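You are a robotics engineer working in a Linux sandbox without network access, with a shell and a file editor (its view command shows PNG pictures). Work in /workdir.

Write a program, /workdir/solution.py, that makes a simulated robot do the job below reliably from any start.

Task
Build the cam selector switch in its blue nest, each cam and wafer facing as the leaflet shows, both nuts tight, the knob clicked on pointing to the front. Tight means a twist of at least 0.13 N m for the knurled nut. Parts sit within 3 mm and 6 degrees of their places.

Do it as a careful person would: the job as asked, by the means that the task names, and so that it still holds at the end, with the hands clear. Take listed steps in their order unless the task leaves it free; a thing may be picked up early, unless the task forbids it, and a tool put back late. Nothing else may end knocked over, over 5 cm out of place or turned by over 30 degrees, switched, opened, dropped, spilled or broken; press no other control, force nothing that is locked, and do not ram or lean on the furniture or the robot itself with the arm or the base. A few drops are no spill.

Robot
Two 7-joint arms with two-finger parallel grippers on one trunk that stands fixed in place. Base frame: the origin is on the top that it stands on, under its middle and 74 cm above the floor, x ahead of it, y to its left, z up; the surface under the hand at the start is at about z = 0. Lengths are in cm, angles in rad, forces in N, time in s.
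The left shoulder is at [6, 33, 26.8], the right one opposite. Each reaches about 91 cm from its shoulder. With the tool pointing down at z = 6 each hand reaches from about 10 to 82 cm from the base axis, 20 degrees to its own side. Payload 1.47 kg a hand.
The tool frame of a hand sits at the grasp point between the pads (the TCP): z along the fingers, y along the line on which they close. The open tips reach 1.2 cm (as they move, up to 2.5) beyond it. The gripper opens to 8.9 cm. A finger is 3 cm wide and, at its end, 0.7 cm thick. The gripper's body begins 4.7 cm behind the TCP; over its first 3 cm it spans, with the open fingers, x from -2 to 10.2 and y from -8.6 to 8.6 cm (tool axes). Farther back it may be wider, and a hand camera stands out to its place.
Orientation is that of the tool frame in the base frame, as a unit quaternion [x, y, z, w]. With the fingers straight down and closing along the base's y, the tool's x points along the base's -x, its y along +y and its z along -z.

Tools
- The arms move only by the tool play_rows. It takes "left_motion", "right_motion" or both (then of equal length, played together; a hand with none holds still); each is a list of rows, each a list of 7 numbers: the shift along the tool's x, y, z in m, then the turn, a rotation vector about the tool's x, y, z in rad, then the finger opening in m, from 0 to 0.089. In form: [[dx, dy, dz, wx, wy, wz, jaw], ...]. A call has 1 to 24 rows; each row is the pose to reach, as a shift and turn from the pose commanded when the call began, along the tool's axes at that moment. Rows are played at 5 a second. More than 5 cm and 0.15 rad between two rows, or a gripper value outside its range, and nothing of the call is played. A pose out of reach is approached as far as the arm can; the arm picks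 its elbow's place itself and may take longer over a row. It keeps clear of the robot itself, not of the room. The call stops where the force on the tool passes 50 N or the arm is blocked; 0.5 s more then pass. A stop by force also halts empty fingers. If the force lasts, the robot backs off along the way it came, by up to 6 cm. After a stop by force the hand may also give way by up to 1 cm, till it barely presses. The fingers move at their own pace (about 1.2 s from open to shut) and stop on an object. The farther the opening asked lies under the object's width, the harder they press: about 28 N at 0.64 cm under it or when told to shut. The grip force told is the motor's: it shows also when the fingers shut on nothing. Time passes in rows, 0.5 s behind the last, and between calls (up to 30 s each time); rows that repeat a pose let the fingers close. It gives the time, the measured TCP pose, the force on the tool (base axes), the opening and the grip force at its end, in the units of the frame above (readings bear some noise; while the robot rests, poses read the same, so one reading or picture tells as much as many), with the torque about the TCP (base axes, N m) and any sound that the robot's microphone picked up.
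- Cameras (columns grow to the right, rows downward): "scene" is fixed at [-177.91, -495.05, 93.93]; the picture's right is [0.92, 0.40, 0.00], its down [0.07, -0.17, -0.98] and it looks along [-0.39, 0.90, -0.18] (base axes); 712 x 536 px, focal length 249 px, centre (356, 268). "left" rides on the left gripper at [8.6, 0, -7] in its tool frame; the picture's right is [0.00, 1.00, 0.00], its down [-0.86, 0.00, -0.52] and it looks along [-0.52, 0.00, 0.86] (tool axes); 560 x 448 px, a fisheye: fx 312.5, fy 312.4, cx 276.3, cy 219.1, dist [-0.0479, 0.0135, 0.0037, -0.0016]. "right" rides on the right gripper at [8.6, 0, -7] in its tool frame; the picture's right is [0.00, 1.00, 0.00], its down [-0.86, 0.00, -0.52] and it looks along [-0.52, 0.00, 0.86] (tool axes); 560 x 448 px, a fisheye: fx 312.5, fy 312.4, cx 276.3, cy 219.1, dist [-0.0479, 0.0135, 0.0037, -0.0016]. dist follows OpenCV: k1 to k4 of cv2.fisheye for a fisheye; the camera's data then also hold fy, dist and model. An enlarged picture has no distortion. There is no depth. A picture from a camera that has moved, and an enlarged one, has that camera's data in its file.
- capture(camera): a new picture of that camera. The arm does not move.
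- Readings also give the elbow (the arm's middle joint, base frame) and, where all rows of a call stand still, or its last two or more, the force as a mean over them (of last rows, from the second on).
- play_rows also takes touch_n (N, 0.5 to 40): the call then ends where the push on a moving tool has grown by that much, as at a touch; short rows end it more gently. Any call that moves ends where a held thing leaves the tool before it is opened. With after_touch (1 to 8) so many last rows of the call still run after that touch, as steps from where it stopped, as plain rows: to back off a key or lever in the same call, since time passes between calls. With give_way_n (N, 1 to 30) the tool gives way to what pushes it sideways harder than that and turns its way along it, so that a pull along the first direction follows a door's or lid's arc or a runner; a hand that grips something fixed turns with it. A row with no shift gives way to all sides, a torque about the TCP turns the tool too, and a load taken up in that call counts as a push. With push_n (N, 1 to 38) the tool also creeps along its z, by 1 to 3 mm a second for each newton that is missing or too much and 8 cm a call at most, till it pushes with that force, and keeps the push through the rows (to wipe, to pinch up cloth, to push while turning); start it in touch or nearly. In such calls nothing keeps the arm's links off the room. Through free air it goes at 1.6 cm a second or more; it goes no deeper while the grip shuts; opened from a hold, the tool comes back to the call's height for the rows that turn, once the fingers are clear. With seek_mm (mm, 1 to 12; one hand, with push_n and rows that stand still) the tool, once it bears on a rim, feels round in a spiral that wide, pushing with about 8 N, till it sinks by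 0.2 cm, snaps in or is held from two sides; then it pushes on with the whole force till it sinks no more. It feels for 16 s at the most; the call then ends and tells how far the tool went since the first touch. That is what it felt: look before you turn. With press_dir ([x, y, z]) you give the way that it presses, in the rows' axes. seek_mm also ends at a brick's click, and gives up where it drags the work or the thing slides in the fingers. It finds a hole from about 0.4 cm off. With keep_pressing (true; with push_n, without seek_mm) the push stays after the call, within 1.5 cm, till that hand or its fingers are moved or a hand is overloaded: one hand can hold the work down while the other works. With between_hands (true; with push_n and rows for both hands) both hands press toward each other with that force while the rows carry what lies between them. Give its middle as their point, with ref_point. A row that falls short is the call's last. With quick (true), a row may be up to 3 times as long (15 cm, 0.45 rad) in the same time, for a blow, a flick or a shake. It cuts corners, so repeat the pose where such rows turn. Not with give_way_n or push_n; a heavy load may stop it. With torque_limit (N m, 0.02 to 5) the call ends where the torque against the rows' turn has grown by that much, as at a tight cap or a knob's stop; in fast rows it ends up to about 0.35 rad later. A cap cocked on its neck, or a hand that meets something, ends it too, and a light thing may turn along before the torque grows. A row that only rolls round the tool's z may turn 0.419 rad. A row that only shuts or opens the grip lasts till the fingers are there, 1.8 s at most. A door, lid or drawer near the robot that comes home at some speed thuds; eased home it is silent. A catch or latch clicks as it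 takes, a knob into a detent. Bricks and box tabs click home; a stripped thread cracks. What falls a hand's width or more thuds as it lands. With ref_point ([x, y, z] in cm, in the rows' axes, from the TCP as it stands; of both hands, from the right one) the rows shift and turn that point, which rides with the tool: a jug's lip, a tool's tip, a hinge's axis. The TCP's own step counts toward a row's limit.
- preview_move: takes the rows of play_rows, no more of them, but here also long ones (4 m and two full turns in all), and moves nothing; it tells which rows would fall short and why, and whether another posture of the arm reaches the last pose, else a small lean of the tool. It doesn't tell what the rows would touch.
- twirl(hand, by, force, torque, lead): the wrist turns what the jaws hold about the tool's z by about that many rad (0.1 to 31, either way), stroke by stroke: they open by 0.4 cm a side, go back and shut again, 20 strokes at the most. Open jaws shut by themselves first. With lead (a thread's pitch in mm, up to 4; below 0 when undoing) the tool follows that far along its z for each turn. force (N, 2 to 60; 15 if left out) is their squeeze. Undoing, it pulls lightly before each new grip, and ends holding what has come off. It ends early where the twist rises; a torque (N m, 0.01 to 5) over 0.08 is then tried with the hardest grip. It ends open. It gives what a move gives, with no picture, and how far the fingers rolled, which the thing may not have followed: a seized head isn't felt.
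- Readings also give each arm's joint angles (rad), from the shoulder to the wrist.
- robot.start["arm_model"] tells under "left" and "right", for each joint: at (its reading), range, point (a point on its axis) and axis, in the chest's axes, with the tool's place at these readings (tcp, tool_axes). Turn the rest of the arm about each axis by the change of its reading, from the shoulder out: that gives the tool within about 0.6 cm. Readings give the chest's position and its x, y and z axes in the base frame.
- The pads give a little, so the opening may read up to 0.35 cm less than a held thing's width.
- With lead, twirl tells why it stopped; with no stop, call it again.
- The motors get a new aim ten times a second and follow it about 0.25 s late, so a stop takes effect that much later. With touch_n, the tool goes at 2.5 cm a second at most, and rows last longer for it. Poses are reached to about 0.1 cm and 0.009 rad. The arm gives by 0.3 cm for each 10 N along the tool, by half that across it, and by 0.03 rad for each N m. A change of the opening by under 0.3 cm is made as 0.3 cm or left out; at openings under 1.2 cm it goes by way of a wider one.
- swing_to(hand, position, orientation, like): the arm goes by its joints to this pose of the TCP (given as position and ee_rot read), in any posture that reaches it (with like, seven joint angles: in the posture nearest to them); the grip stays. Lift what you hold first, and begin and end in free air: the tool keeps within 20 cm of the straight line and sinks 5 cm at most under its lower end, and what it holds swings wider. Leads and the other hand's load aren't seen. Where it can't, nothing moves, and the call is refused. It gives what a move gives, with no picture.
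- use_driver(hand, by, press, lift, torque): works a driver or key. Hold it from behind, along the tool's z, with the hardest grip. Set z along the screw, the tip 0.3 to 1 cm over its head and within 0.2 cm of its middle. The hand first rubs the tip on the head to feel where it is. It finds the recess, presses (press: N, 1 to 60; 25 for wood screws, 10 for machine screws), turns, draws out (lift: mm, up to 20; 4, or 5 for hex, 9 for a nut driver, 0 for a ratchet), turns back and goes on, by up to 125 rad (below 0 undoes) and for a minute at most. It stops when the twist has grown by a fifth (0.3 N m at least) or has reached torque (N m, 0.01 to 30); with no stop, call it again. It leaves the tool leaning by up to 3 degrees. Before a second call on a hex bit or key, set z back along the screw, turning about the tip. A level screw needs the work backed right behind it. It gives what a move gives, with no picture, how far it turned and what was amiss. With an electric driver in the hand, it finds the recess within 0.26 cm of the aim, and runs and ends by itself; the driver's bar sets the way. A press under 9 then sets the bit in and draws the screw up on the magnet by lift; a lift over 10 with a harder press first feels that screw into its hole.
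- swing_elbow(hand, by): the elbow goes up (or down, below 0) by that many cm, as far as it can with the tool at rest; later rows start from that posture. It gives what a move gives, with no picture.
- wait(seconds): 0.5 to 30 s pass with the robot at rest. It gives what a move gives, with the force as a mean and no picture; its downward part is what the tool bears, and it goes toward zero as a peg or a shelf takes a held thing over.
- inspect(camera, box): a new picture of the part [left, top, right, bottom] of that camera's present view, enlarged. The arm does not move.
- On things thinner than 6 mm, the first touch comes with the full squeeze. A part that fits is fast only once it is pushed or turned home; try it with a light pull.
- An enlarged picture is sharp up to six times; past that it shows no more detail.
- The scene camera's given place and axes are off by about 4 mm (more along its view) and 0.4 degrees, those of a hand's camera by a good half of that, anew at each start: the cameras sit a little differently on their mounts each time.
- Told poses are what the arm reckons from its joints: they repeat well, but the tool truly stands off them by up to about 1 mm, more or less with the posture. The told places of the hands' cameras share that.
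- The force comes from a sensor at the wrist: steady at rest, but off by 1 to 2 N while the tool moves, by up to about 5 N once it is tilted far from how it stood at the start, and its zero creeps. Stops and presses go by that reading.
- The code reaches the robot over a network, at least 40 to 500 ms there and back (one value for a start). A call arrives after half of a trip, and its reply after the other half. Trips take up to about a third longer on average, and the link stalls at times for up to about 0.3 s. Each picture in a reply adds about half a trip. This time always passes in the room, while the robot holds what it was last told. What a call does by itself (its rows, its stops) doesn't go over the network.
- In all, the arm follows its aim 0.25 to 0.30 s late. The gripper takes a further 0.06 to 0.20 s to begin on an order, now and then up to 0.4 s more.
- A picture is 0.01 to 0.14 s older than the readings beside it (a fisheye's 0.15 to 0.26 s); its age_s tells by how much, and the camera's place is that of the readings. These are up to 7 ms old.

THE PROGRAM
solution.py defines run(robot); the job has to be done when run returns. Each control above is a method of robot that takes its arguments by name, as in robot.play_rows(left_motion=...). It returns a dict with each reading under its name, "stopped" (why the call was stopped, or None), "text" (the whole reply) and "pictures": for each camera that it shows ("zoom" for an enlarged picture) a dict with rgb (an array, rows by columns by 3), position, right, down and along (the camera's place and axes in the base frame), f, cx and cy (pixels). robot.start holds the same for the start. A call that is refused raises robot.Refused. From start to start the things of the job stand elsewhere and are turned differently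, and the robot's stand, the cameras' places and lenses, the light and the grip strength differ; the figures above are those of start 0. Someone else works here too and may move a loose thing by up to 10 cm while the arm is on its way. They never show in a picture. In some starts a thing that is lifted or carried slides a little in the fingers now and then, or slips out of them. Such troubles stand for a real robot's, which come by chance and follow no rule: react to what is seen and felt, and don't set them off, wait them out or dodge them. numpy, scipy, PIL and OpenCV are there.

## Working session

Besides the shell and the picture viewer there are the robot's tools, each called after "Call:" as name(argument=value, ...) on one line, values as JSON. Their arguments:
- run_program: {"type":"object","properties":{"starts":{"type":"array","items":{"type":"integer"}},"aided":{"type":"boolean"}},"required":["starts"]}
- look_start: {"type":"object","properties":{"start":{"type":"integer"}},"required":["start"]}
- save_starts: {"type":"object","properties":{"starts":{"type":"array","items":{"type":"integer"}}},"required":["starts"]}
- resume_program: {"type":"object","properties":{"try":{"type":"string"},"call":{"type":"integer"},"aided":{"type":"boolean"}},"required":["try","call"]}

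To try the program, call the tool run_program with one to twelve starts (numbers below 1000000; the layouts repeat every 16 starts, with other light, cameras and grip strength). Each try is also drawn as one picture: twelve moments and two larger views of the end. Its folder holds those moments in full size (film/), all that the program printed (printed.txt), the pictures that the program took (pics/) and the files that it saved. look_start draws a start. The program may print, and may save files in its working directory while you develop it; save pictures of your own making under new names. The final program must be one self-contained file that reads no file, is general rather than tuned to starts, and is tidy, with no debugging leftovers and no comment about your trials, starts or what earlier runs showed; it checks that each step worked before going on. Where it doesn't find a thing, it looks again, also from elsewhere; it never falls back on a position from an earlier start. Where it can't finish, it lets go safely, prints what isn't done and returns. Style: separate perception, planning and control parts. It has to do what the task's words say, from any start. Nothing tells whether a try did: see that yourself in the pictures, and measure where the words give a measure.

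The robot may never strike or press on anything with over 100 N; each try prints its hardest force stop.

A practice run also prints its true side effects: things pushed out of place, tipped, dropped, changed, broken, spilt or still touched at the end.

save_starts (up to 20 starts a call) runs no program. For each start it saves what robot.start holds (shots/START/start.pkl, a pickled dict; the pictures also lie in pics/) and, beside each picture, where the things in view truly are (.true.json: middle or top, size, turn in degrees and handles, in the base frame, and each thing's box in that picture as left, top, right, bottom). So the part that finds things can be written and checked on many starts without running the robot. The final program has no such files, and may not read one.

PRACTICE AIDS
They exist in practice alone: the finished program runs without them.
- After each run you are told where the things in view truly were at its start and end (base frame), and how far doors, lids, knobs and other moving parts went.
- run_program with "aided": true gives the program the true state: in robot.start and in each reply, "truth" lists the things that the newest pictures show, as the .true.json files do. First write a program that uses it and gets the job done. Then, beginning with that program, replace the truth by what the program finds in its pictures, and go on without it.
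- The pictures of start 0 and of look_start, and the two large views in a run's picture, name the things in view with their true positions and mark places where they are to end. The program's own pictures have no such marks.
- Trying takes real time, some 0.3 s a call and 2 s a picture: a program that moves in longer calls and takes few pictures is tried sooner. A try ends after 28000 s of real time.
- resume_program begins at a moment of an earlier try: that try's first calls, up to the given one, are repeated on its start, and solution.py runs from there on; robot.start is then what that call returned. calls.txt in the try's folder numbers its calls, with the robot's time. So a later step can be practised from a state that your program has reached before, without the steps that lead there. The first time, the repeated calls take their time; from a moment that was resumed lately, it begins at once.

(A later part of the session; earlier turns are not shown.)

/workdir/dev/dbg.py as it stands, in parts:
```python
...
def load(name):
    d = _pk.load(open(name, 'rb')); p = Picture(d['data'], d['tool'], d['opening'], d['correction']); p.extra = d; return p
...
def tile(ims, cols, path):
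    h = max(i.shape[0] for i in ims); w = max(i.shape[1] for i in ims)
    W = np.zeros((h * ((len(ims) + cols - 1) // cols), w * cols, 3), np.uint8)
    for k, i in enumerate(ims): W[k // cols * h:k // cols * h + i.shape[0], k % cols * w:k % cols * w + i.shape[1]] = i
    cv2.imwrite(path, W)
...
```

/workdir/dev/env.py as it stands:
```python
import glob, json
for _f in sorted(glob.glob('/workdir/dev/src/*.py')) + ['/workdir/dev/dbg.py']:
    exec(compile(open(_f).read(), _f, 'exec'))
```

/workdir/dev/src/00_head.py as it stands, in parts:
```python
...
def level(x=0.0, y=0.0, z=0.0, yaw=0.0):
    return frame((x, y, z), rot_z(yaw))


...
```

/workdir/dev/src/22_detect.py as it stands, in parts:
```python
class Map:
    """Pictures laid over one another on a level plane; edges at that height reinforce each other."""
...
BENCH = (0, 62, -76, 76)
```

Call:
run_program(starts=[1,3,4,5,6,7,8], aided=true)

```text
start 1: the program ran to its end; ended at 75 s after 45 calls; force stops 0; side effects: none; picture: runs/010_start1/film.png
truly, at the start (base frame, cm): oven thermostat middle [13.9, -7.8, 5.1], turned -141.0 degrees; red switch cam middle [20.7, -24.2, 0.5], turned -13.0 degrees; contact wafer middle [24.0, 7.6, 0.5], turned -95.0 degrees; yellow switch cam middle [33.4, -43.8, 0.5], turned 171.0 degrees; contact wafer middle [34.2, 6.3, 0.5], turned -101.0 degrees; blue switch cam middle [13.2, -45.5, 0.5], turned -79.0 degrees; contact wafer middle [22.1, 20.2, 0.5], turned -113.0 degrees; green switch cam middle [27.5, -41.1, 0.5], turned 52.0 degrees; contact wafer middle [37.3, 23.2, 0.5], turned -82.0 degrees; selector front plate middle [42.4, -16.9, 0.7], turned -68.0 degrees; knurled nut middle [34.4, -25.7, 0.6], turned -108.0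 degrees; knurled nut middle [26.4, -35.1, 0.6], turned -128.0 degrees; selector knob middle [41.0, -53.7, 1.0], turned -118.0 degrees; selector switch leaflet middle [59.8, -20.7, 13.3], turned -94.0 degrees
truly, at the end (base frame, cm): oven thermostat middle [13.9, -7.8, 5.1], turned -141.0 degrees; red switch cam middle [20.7, -24.2, 0.5], turned -13.0 degrees; contact wafer middle [24.0, 7.6, 0.5], turned -95.0 degrees; yellow switch cam middle [33.4, -43.8, 0.5], turned 171.0 degrees; contact wafer middle [34.2, 6.3, 0.5], turned -101.0 degrees; blue switch cam middle [13.2, -45.5, 0.5], turned -79.0 degrees; contact wafer middle [22.1, 20.2, 0.5], turned -113.0 degrees; green switch cam middle [27.5, -41.1, 0.5], turned 52.0 degrees; contact wafer middle [37.3, 23.2, 0.5], turned -82.0 degrees; selector front plate middle [42.4, -16.9, 0.7], turned -68.0 degrees; knurled nut middle [34.4, -25.7, 0.6], turned -108.0 degrees; knurled nut middle [26.4, -35.1, 0.6], turned -128.0 degrees; selector knob middle [41.0, -53.7, 1.0], turned -118.0 degrees; selector switch leaflet middle [59.8, -20.7, 13.3], turned -94.0 degrees

start 3: the program ran to its end; ended at 79 s after 46 calls; force stops 0; side effects: none; picture: runs/010_start3/film.png
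truly, at the start (base frame, cm): oven thermostat middle [18.5, -6.3, 5.1], turned 55.0 degrees; red switch cam middle [14.4, -28.1, 0.5], turned -38.0 degrees; contact wafer middle [19.1, 6.0, 0.5], turned 117.0 degrees; yellow switch cam middle [40.5, -43.1, 0.5], turned -36.0 degrees; contact wafer middle [30.8, 10.0, 0.5], turned -102.0 degrees; blue switch cam middle [14.8, -35.6, 0.5], turned 83.0 degrees; contact wafer middle [13.7, 18.3, 0.5], turned 51.0 degrees; green switch cam middle [22.3, -39.0, 0.5], turned 104.0 degrees; contact wafer middle [53.4, 22.7, 0.5], turned -120.0 degrees; selector front plate middle [36.4, -2.7, 1.3], turned 83.0 degrees; knurled nut middle [21.7, -24.2, 0.6], turned -91.0 degrees; knurled nut middle [29.6, -32.0, 0.6], turned -127.0 degrees; selector knob middle [41.4, -49.9, 1.0], turned 76.0 degrees; selector switch leaflet middle [59.2, -23.2, 13.3], turned -84.0 degrees
truly, at the end (base frame, cm): oven thermostat middle [18.5, -6.3, 5.1], turned 55.0 degrees; red switch cam middle [14.4, -28.1, 0.5], turned -38.0 degrees; contact wafer middle [19.1, 6.0, 0.5], turned 117.0 degrees; yellow switch cam middle [40.5, -43.1, 0.5], turned -36.0 degrees; contact wafer middle [30.8, 10.0, 0.5], turned -102.0 degrees; blue switch cam middle [14.8, -35.6, 0.5], turned 83.0 degrees; contact wafer middle [13.7, 18.3, 0.5], turned 51.0 degrees; green switch cam middle [22.3, -39.0, 0.5], turned 104.0 degrees; contact wafer middle [53.4, 22.7, 0.5], turned -120.0 degrees; selector front plate middle [36.4, -2.7, 1.3], turned 83.0 degrees; knurled nut middle [21.7, -24.2, 0.6], turned -91.0 degrees; knurled nut middle [29.6, -32.0, 0.6], turned -127.0 degrees; selector knob middle [41.4, -49.9, 1.0], turned 76.0 degrees; selector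 switch leaflet middle [59.2, -23.2, 13.3], turned -84.0 degrees

start 4: the program ran to its end; ended at 72 s after 45 calls; force stops 0; side effects: none; picture: runs/010_start4/film.png
truly, at the start (base frame, cm): oven thermostat middle [18.5, -7.3, 5.1], turned 49.0 degrees; red switch cam middle [15.1, -34.3, 0.5], turned 107.0 degrees; contact wafer middle [19.0, 8.9, 0.5], turned 58.0 degrees; yellow switch cam middle [33.5, -54.6, 0.5], turned -5.0 degrees; contact wafer middle [41.7, 5.7, 0.5], turned -79.0 degrees; blue switch cam middle [20.3, -48.8, 0.5], turned 145.0 degrees; contact wafer middle [21.9, 24.6, 0.5], turned -114.0 degrees; green switch cam middle [19.8, -32.1, 0.5], turned 102.0 degrees; contact wafer middle [36.9, 27.6, 0.5], turned -62.0 degrees; selector front plate middle [27.4, -26.1, 1.9], turned 50.0 degrees; knurled nut middle [36.3, -29.0, 0.6], turned 74.0 degrees; knurled nut middle [30.5, -36.1, 0.6], turned 133.0 degrees; selector knob middle [23.8, -55.5, 1.0], turned -108.0 degrees; selector switch leaflet middle [56.4, -30.6, 13.3], turned -105.0 degrees
truly, at the end (base frame, cm): oven thermostat middle [18.5, -7.3, 5.1], turned 49.0 degrees; red switch cam middle [15.1, -34.3, 0.5], turned 107.0 degrees; contact wafer middle [19.0, 8.9, 0.5], turned 58.0 degrees; yellow switch cam middle [33.5, -54.6, 0.5], turned -5.0 degrees; contact wafer middle [41.7, 5.7, 0.5], turned -79.0 degrees; blue switch cam middle [20.3, -48.8, 0.5], turned 145.0 degrees; contact wafer middle [21.9, 24.6, 0.5], turned -114.0 degrees; green switch cam middle [19.8, -32.1, 0.5], turned 102.0 degrees; contact wafer middle [36.9, 27.6, 0.5], turned -62.0 degrees; selector front plate middle [27.4, -26.1, 1.9], turned 50.0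 degrees; knurled nut middle [36.3, -29.0, 0.6], turned 74.0 degrees; knurled nut middle [30.5, -36.1, 0.6], turned 133.0 degrees; selector switch leaflet middle [56.4, -30.6, 13.3], turned -105.0 degrees

start 5: the program ran to its end; ended at 76 s after 46 calls; force stops 0; side effects: none; picture: runs/010_start5/film.png
truly, at the start (base frame, cm): oven thermostat middle [46.8, 19.5, 5.1], turned 132.0 degrees; red switch cam middle [15.9, -30.1, 0.5], turned -68.0 degrees; contact wafer middle [19.7, 12.2, 0.5], turned -113.0 degrees; yellow switch cam middle [24.8, -28.3, 0.5], turned -39.0 degrees; contact wafer middle [34.4, 25.0, 0.5], turned -101.0 degrees; blue switch cam middle [11.7, -23.9, 0.5], turned -137.0 degrees; contact wafer middle [25.8, 37.2, 0.5], turned -101.0 degrees; green switch cam middle [29.4, -22.6, 0.5], turned 37.0 degrees; contact wafer middle [45.6, 36.1, 0.5], turned -122.0 degrees; selector front plate middle [38.8, -33.6, 0.7], turned 73.0 degrees; knurled nut middle [36.8, -13.3, 0.6], turned 35.0 degrees; knurled nut middle [41.2, -10.8, 0.6], turned -121.0 degrees; selector knob middle [38.7, -42.3, 1.0], turned 46.0 degrees; selector switch leaflet middle [56.8, -13.1, 13.3], turned -88.0 degrees
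truly, at the end (base frame, cm): oven thermostat middle [46.8, 19.5, 5.1], turned 132.0 degrees; red switch cam middle [15.9, -30.1, 0.5], turned -68.0 degrees; contact wafer middle [19.7, 12.2, 0.5], turned -113.0 degrees; yellow switch cam middle [24.8, -28.3, 0.5], turned -39.0 degrees; contact wafer middle [34.4, 25.0, 0.5], turned -101.0 degrees; blue switch cam middle [11.7, -23.9, 0.5], turned -137.0 degrees; contact wafer middle [25.8, 37.2, 0.5], turned -101.0 degrees; green switch cam middle [29.4, -22.6, 0.5], turned 37.0 degrees; contact wafer middle [45.6, 36.1, 0.5], turned -122.0 degrees; selector front plate middle [38.8, -33.6, 0.7], turned 73.0 degrees; knurled nut middle [36.8, -13.3, 0.6], turned 35.0 degrees; knurled nut middle [41.2, -10.8, 0.6], turned -121.0 degrees; selector knob middle [38.7, -42.3, 1.0], turned 46.0 degrees; selector switch leaflet middle [56.8, -13.1, 13.3], turned -88.0 degrees

start 6: the program ran to its end; ended at 75 s after 45 calls; force stops 0; side effects: none; picture: runs/010_start6/film.png
truly, at the start (base frame, cm): oven thermostat middle [27.5, 6.0, 5.1], turned -99.0 degrees; red switch cam middle [8.8, -25.2, 0.5], turned -56.0 degrees; contact wafer middle [12.0, 19.9, 0.5], turned -82.0 degrees; yellow switch cam middle [29.0, -41.5, 0.5], turned -95.0 degrees; contact wafer middle [26.2, 20.6, 0.5], turned -94.0 degrees; blue switch cam middle [19.5, -38.0, 0.5], turned -74.0 degrees; contact wafer middle [23.8, 31.4, 0.5], turned -83.0 degrees; green switch cam middle [21.0, -19.1, 0.5], turned -7.0 degrees; contact wafer middle [38.2, 33.7, 0.5], turned -62.0 degrees; selector front plate middle [11.3, -5.8, 0.7], turned 99.0 degrees; knurled nut middle [37.4, -10.1, 0.6], turned -76.0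 degrees; knurled nut middle [33.2, -27.3, 0.6], turned -66.0 degrees; selector knob middle [16.2, -47.4, 1.0], turned -109.0 degrees; selector switch leaflet middle [52.7, -5.2, 13.3], turned -85.0 degrees
truly, at the end (base frame, cm): oven thermostat middle [27.5, 6.0, 5.1], turned -99.0 degrees; red switch cam middle [8.8, -25.2, 0.5], turned -56.0 degrees; contact wafer middle [12.0, 19.9, 0.5], turned -82.0 degrees; yellow switch cam middle [29.0, -41.5, 0.5], turned -95.0 degrees; contact wafer middle [26.2, 20.6, 0.5], turned -94.0 degrees; blue switch cam middle [19.5, -38.0, 0.5], turned -74.0 degrees; contact wafer middle [23.8, 31.4, 0.5], turned -83.0 degrees; green switch cam middle [21.0, -19.1, 0.5], turned -7.0 degrees; contact wafer middle [38.2, 33.7, 0.5], turned -62.0 degrees; selector front plate middle [11.3, -5.8, 0.7], turned 99.0 degrees; knurled nut middle [37.4, -10.1, 0.6], turned -76.0 degrees; knurled nut middle [33.2, -27.3, 0.6], turned -66.0 degrees; selector knob middle [16.2, -47.4, 1.0], turned -109.0 degrees; selector switch leaflet middle [52.7, -5.2, 13.3], turned -85.0 degrees

start 7: the program ran to its end; ended at 78 s after 45 calls; force stops 0; side effects: none; picture: runs/010_start7/film.png
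truly, at the start (base frame, cm): oven thermostat middle [27.3, -1.2, 5.1], turned -120.0 degrees; red switch cam middle [19.0, -43.6, 0.5], turned -69.0 degrees; contact wafer middle [15.7, 3.9, 0.5], turned -93.0 degrees; yellow switch cam middle [36.4, -53.3, 0.5], turned -49.0 degrees; contact wafer middle [40.1, 6.7, 0.5], turned 1.0 degrees; blue switch cam middle [20.1, -50.6, 0.5], turned -66.0 degrees; contact wafer middle [27.6, 13.6, 0.5], turned -124.0 degrees; green switch cam middle [42.7, -41.2, 0.5], turned 44.0 degrees; contact wafer middle [43.4, 18.9, 0.5], turned -122.0 degrees; selector front plate middle [18.6, -59.2, 0.7], turned 52.0 degrees; knurled nut middle [30.5, -35.0, 0.6], turned -98.0 degrees; knurled nut middle [34.9, -33.1, 0.6], turned -69.0 degrees; selector knob middle [35.3, -64.6, 1.0], turned 151.0 degrees; selector switch leaflet middle [58.1, -20.7, 13.3], turned -86.0 degrees
truly, at the end (base frame, cm): oven thermostat middle [27.3, -1.2, 5.1], turned -120.0 degrees; red switch cam middle [19.0, -43.6, 0.5], turned -69.0 degrees; contact wafer middle [15.7, 3.9, 0.5], turned -93.0 degrees; yellow switch cam middle [36.4, -53.3, 0.5], turned -49.0 degrees; contact wafer middle [40.1, 6.7, 0.5], turned 1.0 degrees; blue switch cam middle [20.1, -50.6, 0.5], turned -66.0 degrees; contact wafer middle [27.6, 13.6, 0.5], turned -124.0 degrees; green switch cam middle [42.7, -41.2, 0.5], turned 44.0 degrees; contact wafer middle [43.4, 18.9, 0.5], turned -122.0 degrees; selector front plate middle [18.6, -59.2, 0.7], turned 52.0 degrees; knurled nut middle [30.5, -35.0, 0.6], turned -98.0 degrees; knurled nut middle [34.9, -33.1, 0.6], turned -69.0 degrees; selector knob middle [35.3, -64.6, 1.0], turned 151.0 degrees; selector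 switch leaflet middle [58.1, -20.7, 13.3], turned -86.0 degrees

start 8: the program ran to its end; ended at 69 s after 46 calls; force stops 0; side effects: none; picture: runs/010_start8/film.png
truly, at the start (base frame, cm): oven thermostat middle [10.0, -17.9, 5.1], turned 17.0 degrees; red switch cam middle [16.8, -39.0, 0.5], turned -55.0 degrees; contact wafer middle [13.8, 4.6, 0.5], turned -73.0 degrees; yellow switch cam middle [32.9, -40.9, 0.5], turned -22.0 degrees; contact wafer middle [28.5, 6.1, 0.5], turned -130.0 degrees; blue switch cam middle [22.2, -49.8, 0.5], turned -123.0 degrees; contact wafer middle [15.9, 15.2, 0.5], turned 163.0 degrees; green switch cam middle [35.0, -46.0, 0.5], turned 97.0 degrees; contact wafer middle [34.9, 19.9, 0.5], turned -119.0 degrees; selector front plate middle [38.1, -54.3, 0.7], turned -42.0 degrees; knurled nut middle [25.2, -29.0, 0.6], turned -153.0 degrees; knurled nut middle [33.3, -35.7, 0.6], turned -118.0 degrees; selector knob middle [25.4, -56.4, 1.0], turned -107.0 degrees; selector switch leaflet middle [51.8, -12.8, 13.3], turned -104.0 degrees
truly, at the end (base frame, cm): oven thermostat middle [10.0, -17.9, 5.1], turned 17.0 degrees; red switch cam middle [16.8, -39.0, 0.5], turned -55.0 degrees; contact wafer middle [13.8, 4.6, 0.5], turned -73.0 degrees; yellow switch cam middle [32.9, -40.9, 0.5], turned -22.0 degrees; contact wafer middle [28.5, 6.1, 0.5], turned -130.0 degrees; contact wafer middle [15.9, 15.2, 0.5], turned 163.0 degrees; green switch cam middle [35.0, -46.0, 0.5], turned 97.0 degrees; contact wafer middle [34.9, 19.9, 0.5], turned -119.0 degrees; selector front plate middle [38.1, -54.3, 0.7], turned -42.0 degrees; knurled nut middle [25.2, -29.0, 0.6], turned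 -153.0 degrees; knurled nut middle [33.3, -35.7, 0.6], turned -118.0 degrees; selector knob middle [25.4, -56.4, 1.0], turned -107.0 degrees; selector switch leaflet middle [51.8, -12.8, 13.3], turned -104.0 degrees
```

Call:
run_program(starts=[9,10,11,12,13,14,15], aided=true)

```text
start 9: the program ran to its end; ended at 70 s after 46 calls; force stops 0; side effects: none; picture: runs/011_start9/film.png
truly, at the start (base frame, cm): oven thermostat middle [11.4, -8.5, 5.1], turned 171.0 degrees; red switch cam middle [12.9, -19.9, 0.5], turned -64.0 degrees; contact wafer middle [18.1, 23.8, 0.5], turned -100.0 degrees; yellow switch cam middle [26.9, -39.2, 0.5], turned -42.0 degrees; contact wafer middle [44.2, 26.5, 0.5], turned -45.0 degrees; blue switch cam middle [21.4, -22.4, 0.5], turned -140.0 degrees; contact wafer middle [21.5, 39.3, 0.5], turned -68.0 degrees; green switch cam middle [32.7, -28.8, 0.5], turned 59.0 degrees; contact wafer middle [33.7, 41.3, 0.5], turned -78.0 degrees; selector front plate middle [30.3, -23.4, 1.7], turned -56.0 degrees; knurled nut middle [34.6, -12.4, 0.6], turned -96.0 degrees; selector knob middle [32.9, -45.2, 1.0], turned -142.0 degrees; selector switch leaflet middle [48.4, -8.2, 13.3], turned -86.0 degrees
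truly, at the end (base frame, cm): oven thermostat middle [11.4, -8.5, 5.1], turned 171.0 degrees; red switch cam middle [12.9, -19.9, 0.5], turned -64.0 degrees; contact wafer middle [18.1, 23.8, 0.5], turned -100.0 degrees; yellow switch cam middle [26.9, -39.2, 0.5], turned -42.0 degrees; contact wafer middle [44.2, 26.5, 0.5], turned -45.0 degrees; blue switch cam middle [21.4, -22.4, 0.5], turned -140.0 degrees; contact wafer middle [21.5, 39.3, 0.5], turned -68.0 degrees; green switch cam middle [32.7, -28.8, 0.5], turned 59.0 degrees; contact wafer middle [33.7, 41.3, 0.5], turned -78.0 degrees; selector front plate middle [30.3, -23.4, 1.7], turned -56.0 degrees; knurled nut middle [34.6, -12.4, 0.6], turned -96.0 degrees; selector knob middle [32.9, -45.2, 1.0], turned -142.0 degrees; selector switch leaflet middle [48.4, -8.2, 13.3], turned -86.0 degrees

start 10: the program ran to its end; ended at 87 s after 47 calls; force stops 0; side effects: none; picture: runs/011_start10/film.png
truly, at the start (base frame, cm): oven thermostat middle [8.7, 15.8, 5.1], turned 163.0 degrees; red switch cam middle [11.1, -2.3, 0.5], turned -75.0 degrees; contact wafer middle [20.9, 38.6, 0.5], turned -102.0 degrees; yellow switch cam middle [17.9, -16.7, 0.5], turned -117.0 degrees; contact wafer middle [34.5, 38.7, 0.5], turned 156.0 degrees; blue switch cam middle [25.2, -8.7, 0.5], turned -139.0 degrees; contact wafer middle [18.0, 55.3, 0.5], turned -100.0 degrees; green switch cam middle [43.2, -9.4, 0.5], turned 79.0 degrees; contact wafer middle [40.6, 60.2, 0.5], turned 94.0 degrees; selector front plate middle [41.8, 24.4, 0.7], turned -158.0 degrees; knurled nut middle [40.6, 9.3, 0.6], turned -54.0 degrees; knurled nut middle [35.8, 5.6, 0.6], turned -118.0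 degrees; selector knob middle [29.1, -25.2, 1.0], turned -30.0 degrees; selector switch leaflet middle [60.7, 19.3, 13.3], turned -90.0 degrees
truly, at the end (base frame, cm): oven thermostat middle [8.7, 15.8, 5.1], turned 163.0 degrees; red switch cam middle [11.1, -2.3, 0.5], turned -75.0 degrees; contact wafer middle [20.9, 38.6, 0.5], turned -102.0 degrees; yellow switch cam middle [17.9, -16.7, 0.5], turned -117.0 degrees; contact wafer middle [34.5, 38.7, 0.5], turned 156.0 degrees; blue switch cam middle [25.2, -8.7, 0.5], turned -139.0 degrees; contact wafer middle [18.0, 55.3, 0.5], turned -100.0 degrees; green switch cam middle [43.2, -9.4, 0.5], turned 79.0 degrees; contact wafer middle [40.6, 60.2, 0.5], turned 94.0 degrees; selector front plate middle [41.8, 24.4, 0.7], turned -158.0 degrees; knurled nut middle [40.6, 9.3, 0.6], turned -54.0 degrees; knurled nut middle [35.8, 5.6, 0.6], turned -118.0 degrees; selector knob middle [29.1, -25.2, 1.0], turned -30.0 degrees; selector switch leaflet middle [60.7, 19.3, 13.3], turned -90.0 degrees

start 11: the program ran to its end; ended at 70 s after 47 calls; force stops 0; side effects: none; picture: runs/011_start11/film.png
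truly, at the start (base frame, cm): oven thermostat middle [21.1, 3.9, 5.1], turned 52.0 degrees; red switch cam middle [19.9, -35.6, 0.5], turned -77.0 degrees; contact wafer middle [21.1, 18.8, 0.5], turned -72.0 degrees; yellow switch cam middle [37.3, -47.8, 0.5], turned -5.0 degrees; contact wafer middle [38.6, 9.6, 0.5], turned -93.0 degrees; blue switch cam middle [32.0, -50.6, 0.5], turned 60.0 degrees; contact wafer middle [21.3, 32.1, 0.5], turned -21.0 degrees; green switch cam middle [27.1, -39.8, 0.5], turned 92.0 degrees; contact wafer middle [33.8, 23.3, 0.5], turned -93.0 degrees; selector front plate middle [14.5, -17.2, 0.7], turned -85.0 degrees; knurled nut middle [34.8, -25.2, 0.6], turned 81.0 degrees; knurled nut middle [39.6, -22.4, 0.6], turned -123.0 degrees; selector knob middle [27.8, -57.3, 1.0], turned 79.0 degrees; selector switch leaflet middle [57.3, -0.9, 13.3], turned -99.0 degrees
truly, at the end (base frame, cm): oven thermostat middle [21.1, 3.9, 5.1], turned 52.0 degrees; red switch cam middle [19.9, -35.6, 0.5], turned -77.0 degrees; contact wafer middle [21.1, 18.8, 0.5], turned -72.0 degrees; yellow switch cam middle [37.3, -47.8, 0.5], turned -5.0 degrees; contact wafer middle [38.6, 9.6, 0.5], turned -93.0 degrees; blue switch cam middle [32.0, -50.6, 0.5], turned 60.0 degrees; contact wafer middle [21.3, 32.1, 0.5], turned -21.0 degrees; green switch cam middle [27.1, -39.8, 0.5], turned 92.0 degrees; contact wafer middle [33.8, 23.3, 0.5], turned -93.0 degrees; selector front plate middle [14.5, -17.2, 0.7], turned -85.0 degrees; knurled nut middle [34.8, -25.2, 0.6], turned 81.0 degrees; knurled nut middle [39.6, -22.4, 0.6], turned -123.0 degrees; selector switch leaflet middle [57.3, -0.9, 13.3], turned -99.0 degrees

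start 12: the program ran to its end; ended at 75 s after 45 calls; force stops 0; side effects: none; picture: runs/011_start12/film.png
truly, at the start (base frame, cm): oven thermostat middle [18.0, -1.3, 5.1], turned 17.0 degrees; red switch cam middle [29.0, -21.6, 0.5], turned -104.0 degrees; contact wafer middle [21.3, 22.2, 0.5], turned -99.0 degrees; yellow switch cam middle [29.3, -39.9, 0.5], turned 19.0 degrees; contact wafer middle [36.3, 16.1, 0.5], turned 40.0 degrees; blue switch cam middle [18.4, -38.6, 0.5], turned -94.0 degrees; contact wafer middle [22.1, 40.1, 0.5], turned 7.0 degrees; green switch cam middle [29.3, -32.6, 0.5], turned -7.0 degrees; contact wafer middle [33.4, 35.0, 0.5], turned -112.0 degrees; selector front plate middle [15.1, -19.1, 0.7], turned 144.0 degrees; knurled nut middle [39.5, -9.4, 0.6], turned -20.0 degrees; knurled nut middle [37.9, -17.0, 0.6], turned -75.0 degrees; selector knob middle [33.4, -46.4, 1.0], turned -115.0 degrees; selector switch leaflet middle [58.2, -10.0, 13.3], turned -96.0 degrees
truly, at the end (base frame, cm): oven thermostat middle [18.0, -1.3, 5.1], turned 17.0 degrees; red switch cam middle [29.0, -21.6, 0.5], turned -104.0 degrees; contact wafer middle [21.3, 22.2, 0.5], turned -99.0 degrees; yellow switch cam middle [29.3, -39.9, 0.5], turned 19.0 degrees; contact wafer middle [36.3, 16.1, 0.5], turned 40.0 degrees; blue switch cam middle [18.4, -38.6, 0.5], turned -94.0 degrees; contact wafer middle [22.1, 40.1, 0.5], turned 7.0 degrees; green switch cam middle [29.3, -32.6, 0.5], turned -7.0 degrees; contact wafer middle [33.4, 35.0, 0.5], turned -112.0 degrees; selector front plate middle [15.1, -19.1, 0.7], turned 144.0 degrees; knurled nut middle [39.5, -9.4, 0.6], turned -20.0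 degrees; knurled nut middle [37.9, -17.0, 0.6], turned -75.0 degrees; selector knob middle [33.4, -46.4, 1.0], turned -115.0 degrees; selector switch leaflet middle [58.2, -10.0, 13.3], turned -96.0 degrees

start 13: the program ran to its end; ended at 76 s after 47 calls; force stops 0; side effects: none; picture: runs/011_start13/film.png
truly, at the start (base frame, cm): oven thermostat middle [31.4, 13.9, 5.1], turned 33.0 degrees; red switch cam middle [19.1, -28.0, 0.5], turned -40.0 degrees; yellow switch cam middle [37.8, -24.8, 0.5], turned -6.0 degrees; contact wafer middle [34.5, 26.0, 0.5], turned -129.0 degrees; blue switch cam middle [16.6, -36.1, 0.5], turned -95.0 degrees; contact wafer middle [24.3, 41.8, 0.5], turned 64.0 degrees; green switch cam middle [31.3, -22.3, 0.5], turned 54.0 degrees; contact wafer middle [39.7, 38.3, 0.5], turned 118.0 degrees; selector front plate middle [18.6, -7.3, 0.7], turned 14.0 degrees; knurled nut middle [37.6, -13.7, 0.6], turned 58.0 degrees; knurled nut middle [42.7, -14.7, 0.6], turned -77.0 degrees; selector knob middle [28.5, -44.4, 1.0], turned 122.0 degrees; selector switch leaflet middle [59.7, 2.0, 13.3], turned -86.0 degrees
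truly, at the end (base frame, cm): oven thermostat middle [31.4, 13.9, 5.1], turned 33.0 degrees; red switch cam middle [19.1, -28.0, 0.5], turned -40.0 degrees; contact wafer middle [10.2, 15.2, 0.5], turned -114.0 degrees; yellow switch cam middle [37.8, -24.8, 0.5], turned -6.0 degrees; contact wafer middle [34.5, 26.0, 0.5], turned -129.0 degrees; blue switch cam middle [16.6, -36.1, 0.5], turned -95.0 degrees; contact wafer middle [24.3, 41.8, 0.5], turned 64.0 degrees; green switch cam middle [31.3, -22.3, 0.5], turned 54.0 degrees; contact wafer middle [39.7, 38.3, 0.5], turned 118.0 degrees; selector front plate middle [18.6, -7.3, 0.7], turned 14.0 degrees; knurled nut middle [37.6, -13.7, 0.6], turned 58.0 degrees; knurled nut middle [42.7, -14.7, 0.6], turned -77.0 degrees; selector knob middle [28.5, -44.4, 1.0], turned 122.0 degrees; selector switch leaflet middle [59.7, 2.0, 13.3], turned -86.0 degrees

start 14: the program ran to its end; ended at 69 s after 46 calls; force stops 0; side effects: none; picture: runs/011_start14/film.png
truly, at the start (base frame, cm): oven thermostat middle [16.5, 5.5, 5.1], turned -144.0 degrees; red switch cam middle [16.5, -30.0, 0.5], turned -35.0 degrees; contact wafer middle [17.6, 19.8, 0.5], turned -106.0 degrees; yellow switch cam middle [29.6, -39.4, 0.5], turned 73.0 degrees; contact wafer middle [33.7, 15.3, 0.5], turned -87.0 degrees; blue switch cam middle [18.3, -41.6, 0.5], turned -92.0 degrees; contact wafer middle [22.5, 35.9, 0.5], turned -83.0 degrees; green switch cam middle [20.3, -35.9, 0.5], turned 49.0 degrees; contact wafer middle [34.5, 34.3, 0.5], turned -59.0 degrees; selector front plate middle [36.0, -29.0, 0.7], turned -3.0 degrees; knurled nut middle [38.4, -18.1, 0.6], turned -59.0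 degrees; knurled nut middle [24.2, -18.2, 0.6], turned -62.0 degrees; selector knob middle [26.9, -45.6, 1.0], turned 81.0 degrees; selector switch leaflet middle [53.2, -7.8, 13.3], turned -85.0 degrees
truly, at the end (base frame, cm): oven thermostat middle [16.5, 5.5, 5.1], turned -144.0 degrees; red switch cam middle [16.5, -30.0, 0.5], turned -35.0 degrees; contact wafer middle [17.6, 19.8, 0.5], turned -106.0 degrees; yellow switch cam middle [29.6, -39.4, 0.5], turned 73.0 degrees; contact wafer middle [33.7, 15.3, 0.5], turned -87.0 degrees; blue switch cam middle [18.3, -41.6, 0.5], turned -92.0 degrees; contact wafer middle [22.5, 35.9, 0.5], turned -83.0 degrees; green switch cam middle [20.3, -35.9, 0.5], turned 49.0 degrees; contact wafer middle [34.5, 34.3, 0.5], turned -59.0 degrees; selector front plate middle [36.0, -29.0, 0.7], turned -3.0 degrees; knurled nut middle [38.4, -18.1, 0.6], turned -59.0 degrees; knurled nut middle [24.2, -18.2, 0.6], turned -62.0 degrees; selector knob middle [26.9, -45.6, 1.0], turned 81.0 degrees; selector switch leaflet middle [53.2, -7.8, 13.3], turned -85.0 degrees

start 15: the program ran to its end; ended at 77 s after 46 calls; force stops 0; side effects: none; picture: runs/011_start15/film.png
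truly, at the start (base frame, cm): oven thermostat middle [28.0, 10.7, 5.1], turned -66.0 degrees; red switch cam middle [17.3, -18.1, 0.5], turned 57.0 degrees; contact wafer middle [17.1, 14.7, 0.5], turned -106.0 degrees; yellow switch cam middle [42.1, -21.5, 0.5], turned -86.0 degrees; contact wafer middle [31.9, 26.2, 0.5], turned -96.0 degrees; blue switch cam middle [26.7, -35.0, 0.5], turned -99.0 degrees; contact wafer middle [19.5, 27.0, 0.5], turned -85.0 degrees; green switch cam middle [31.1, -22.0, 0.5], turned 79.0 degrees; contact wafer middle [52.0, 28.0, 0.5], turned -90.0 degrees; selector front plate middle [17.0, -11.1, 0.7], turned 177.0 degrees; knurled nut middle [44.4, -5.7, 0.6], turned 173.0 degrees; knurled nut middle [36.7, -21.8, 0.6], turned -99.0 degrees; selector knob middle [23.5, -48.4, 1.0], turned 96.0 degrees; selector switch leaflet middle [59.0, -0.9, 13.3], turned -92.0 degrees
truly, at the end (base frame, cm): oven thermostat middle [28.0, 10.7, 5.1], turned -66.0 degrees; red switch cam middle [17.3, -18.1, 0.5], turned 57.0 degrees; contact wafer middle [17.1, 14.7, 0.5], turned -106.0 degrees; yellow switch cam middle [42.1, -21.5, 0.5], turned -86.0 degrees; contact wafer middle [31.9, 26.2, 0.5], turned -96.0 degrees; blue switch cam middle [26.7, -35.0, 0.5], turned -99.0 degrees; contact wafer middle [19.5, 27.0, 0.5], turned -85.0 degrees; green switch cam middle [31.1, -22.0, 0.5], turned 79.0 degrees; contact wafer middle [52.0, 28.0, 0.5], turned -90.0 degrees; selector front plate middle [17.0, -11.1, 0.7], turned 177.0 degrees; knurled nut middle [44.4, -5.7, 0.6], turned 173.0 degrees; knurled nut middle [36.7, -21.8, 0.6], turned -99.0 degrees; selector knob middle [23.5, -48.4, 1.0], turned 96.0 degrees; selector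 switch leaflet middle [59.0, -0.9, 13.3], turned -92.0 degrees
```

```bash
cd /workdir; head -1 runs/01[01]*/log.txt | grep -v '^$' | paste - -; grep -l cannot runs/01[01]*/log.txt
```

```text
==> runs/010_start1/log.txt <==	nest [30.875 -13.000 0.000 | yaw -90.44 tilt 0.00 0.00]
==> runs/010_start3/log.txt <==	nest [30.500 -13.000 0.000 | yaw -90.44 tilt 0.00 0.00]
==> runs/010_start4/log.txt <==	nest [30.500 -18.125 0.000 | yaw -90.44 tilt 0.00 0.00]
==> runs/010_start5/log.txt <==	nest [30.375 -3.125 0.000 | yaw -90.44 tilt 0.00 0.00]
==> runs/010_start6/log.txt <==	nest [25.375 -8.125 0.000 | yaw -90.44 tilt 0.00 0.00]
==> runs/010_start7/log.txt <==	nest [30.375 -18.125 0.000 | yaw -90.44 tilt 0.00 0.00]
==> runs/010_start8/log.txt <==	nest [25.375 -18.000 0.000 | yaw -90.44 tilt 0.00 0.00]
==> runs/011_start10/log.txt <==	nest [30.500 17.000 0.000 | yaw -90.44 tilt 0.00 0.00]
==> runs/011_start11/log.txt <==	nest [30.500 -13.000 0.000 | yaw -90.44 tilt 0.00 0.00]
==> runs/011_start12/log.txt <==	nest [30.375 -3.125 0.000 | yaw -90.44 tilt 0.00 0.00]
==> runs/011_start13/log.txt <==	nest [30.625 -3.000 0.000 | yaw -90.44 tilt 0.00 0.00]
==> runs/011_start14/log.txt <==	nest [25.375 -8.000 0.000 | yaw -90.44 tilt 0.00 0.00]
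==> runs/011_start15/log.txt <==	nest [30.375 -3.000 0.000 | yaw -90.44 tilt 0.00 0.00]
==> runs/011_start9/log.txt <==	nest [30.500 -3.000 0.000 | yaw -90.44 tilt 0.00 0.00]
```

```bash
cd /workdir; cat > dev/data.py <<'E'
exec(open('/workdir/dev/env.py').read())
import os
def rundir(s):
    return sorted(glob.glob('/workdir/runs/0[01][019]_start%d' % s))[-1]
def survey(s):
    return [load(f[:]) for f in sorted(glob.glob(rundir(s) + '/sv_*.pkl'))]
def truth(s):
    out = []
    for t in _pk.load(open(rundir(s) + '/truth.pkl', 'rb')):
        n = t['name']; kind = [k for k, w in dict(base='thermo', cam=' cam', wafer='wafer', plate='plate', nut='nut', knob='knob', leaflet='leaflet').items() if w in n][0]
        off = dict(base=(0, -0.45), cam=(-0.35, 0), wafer=(0, 0.5)).get(kind, (0, 0))
        out.append((kind, n.split()[0], level(*t['centre'][:2], 0, np.radians(t['yaw'])) @ level(*off), t))
    return out
E
cat > /tmp/t.py <<'E'
exec(open('/workdir/dev/data.py').read())
ims=[]
for s in range(16):
    m=Map(survey(s),1.1,BENCH)
    im=np.clip(m.colours,0,255).astype(np.uint8)[::-1,::-1,::-1].copy()
    cv2.putText(im,str(s),(10,40),0,1.3,(0,255,255),2)
    ims.append(cv2.resize(im,None,fx=0.8,fy=0.8,interpolation=cv2.INTER_AREA))
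tile(ims[:8],2,'/tmp/a.png'); tile(ims[8:],2,'/tmp/b.png')
E
time python3 /tmp/t.py
```

```text
real	0m12.612s
user	0m12.492s
sys	0m0.885s
```

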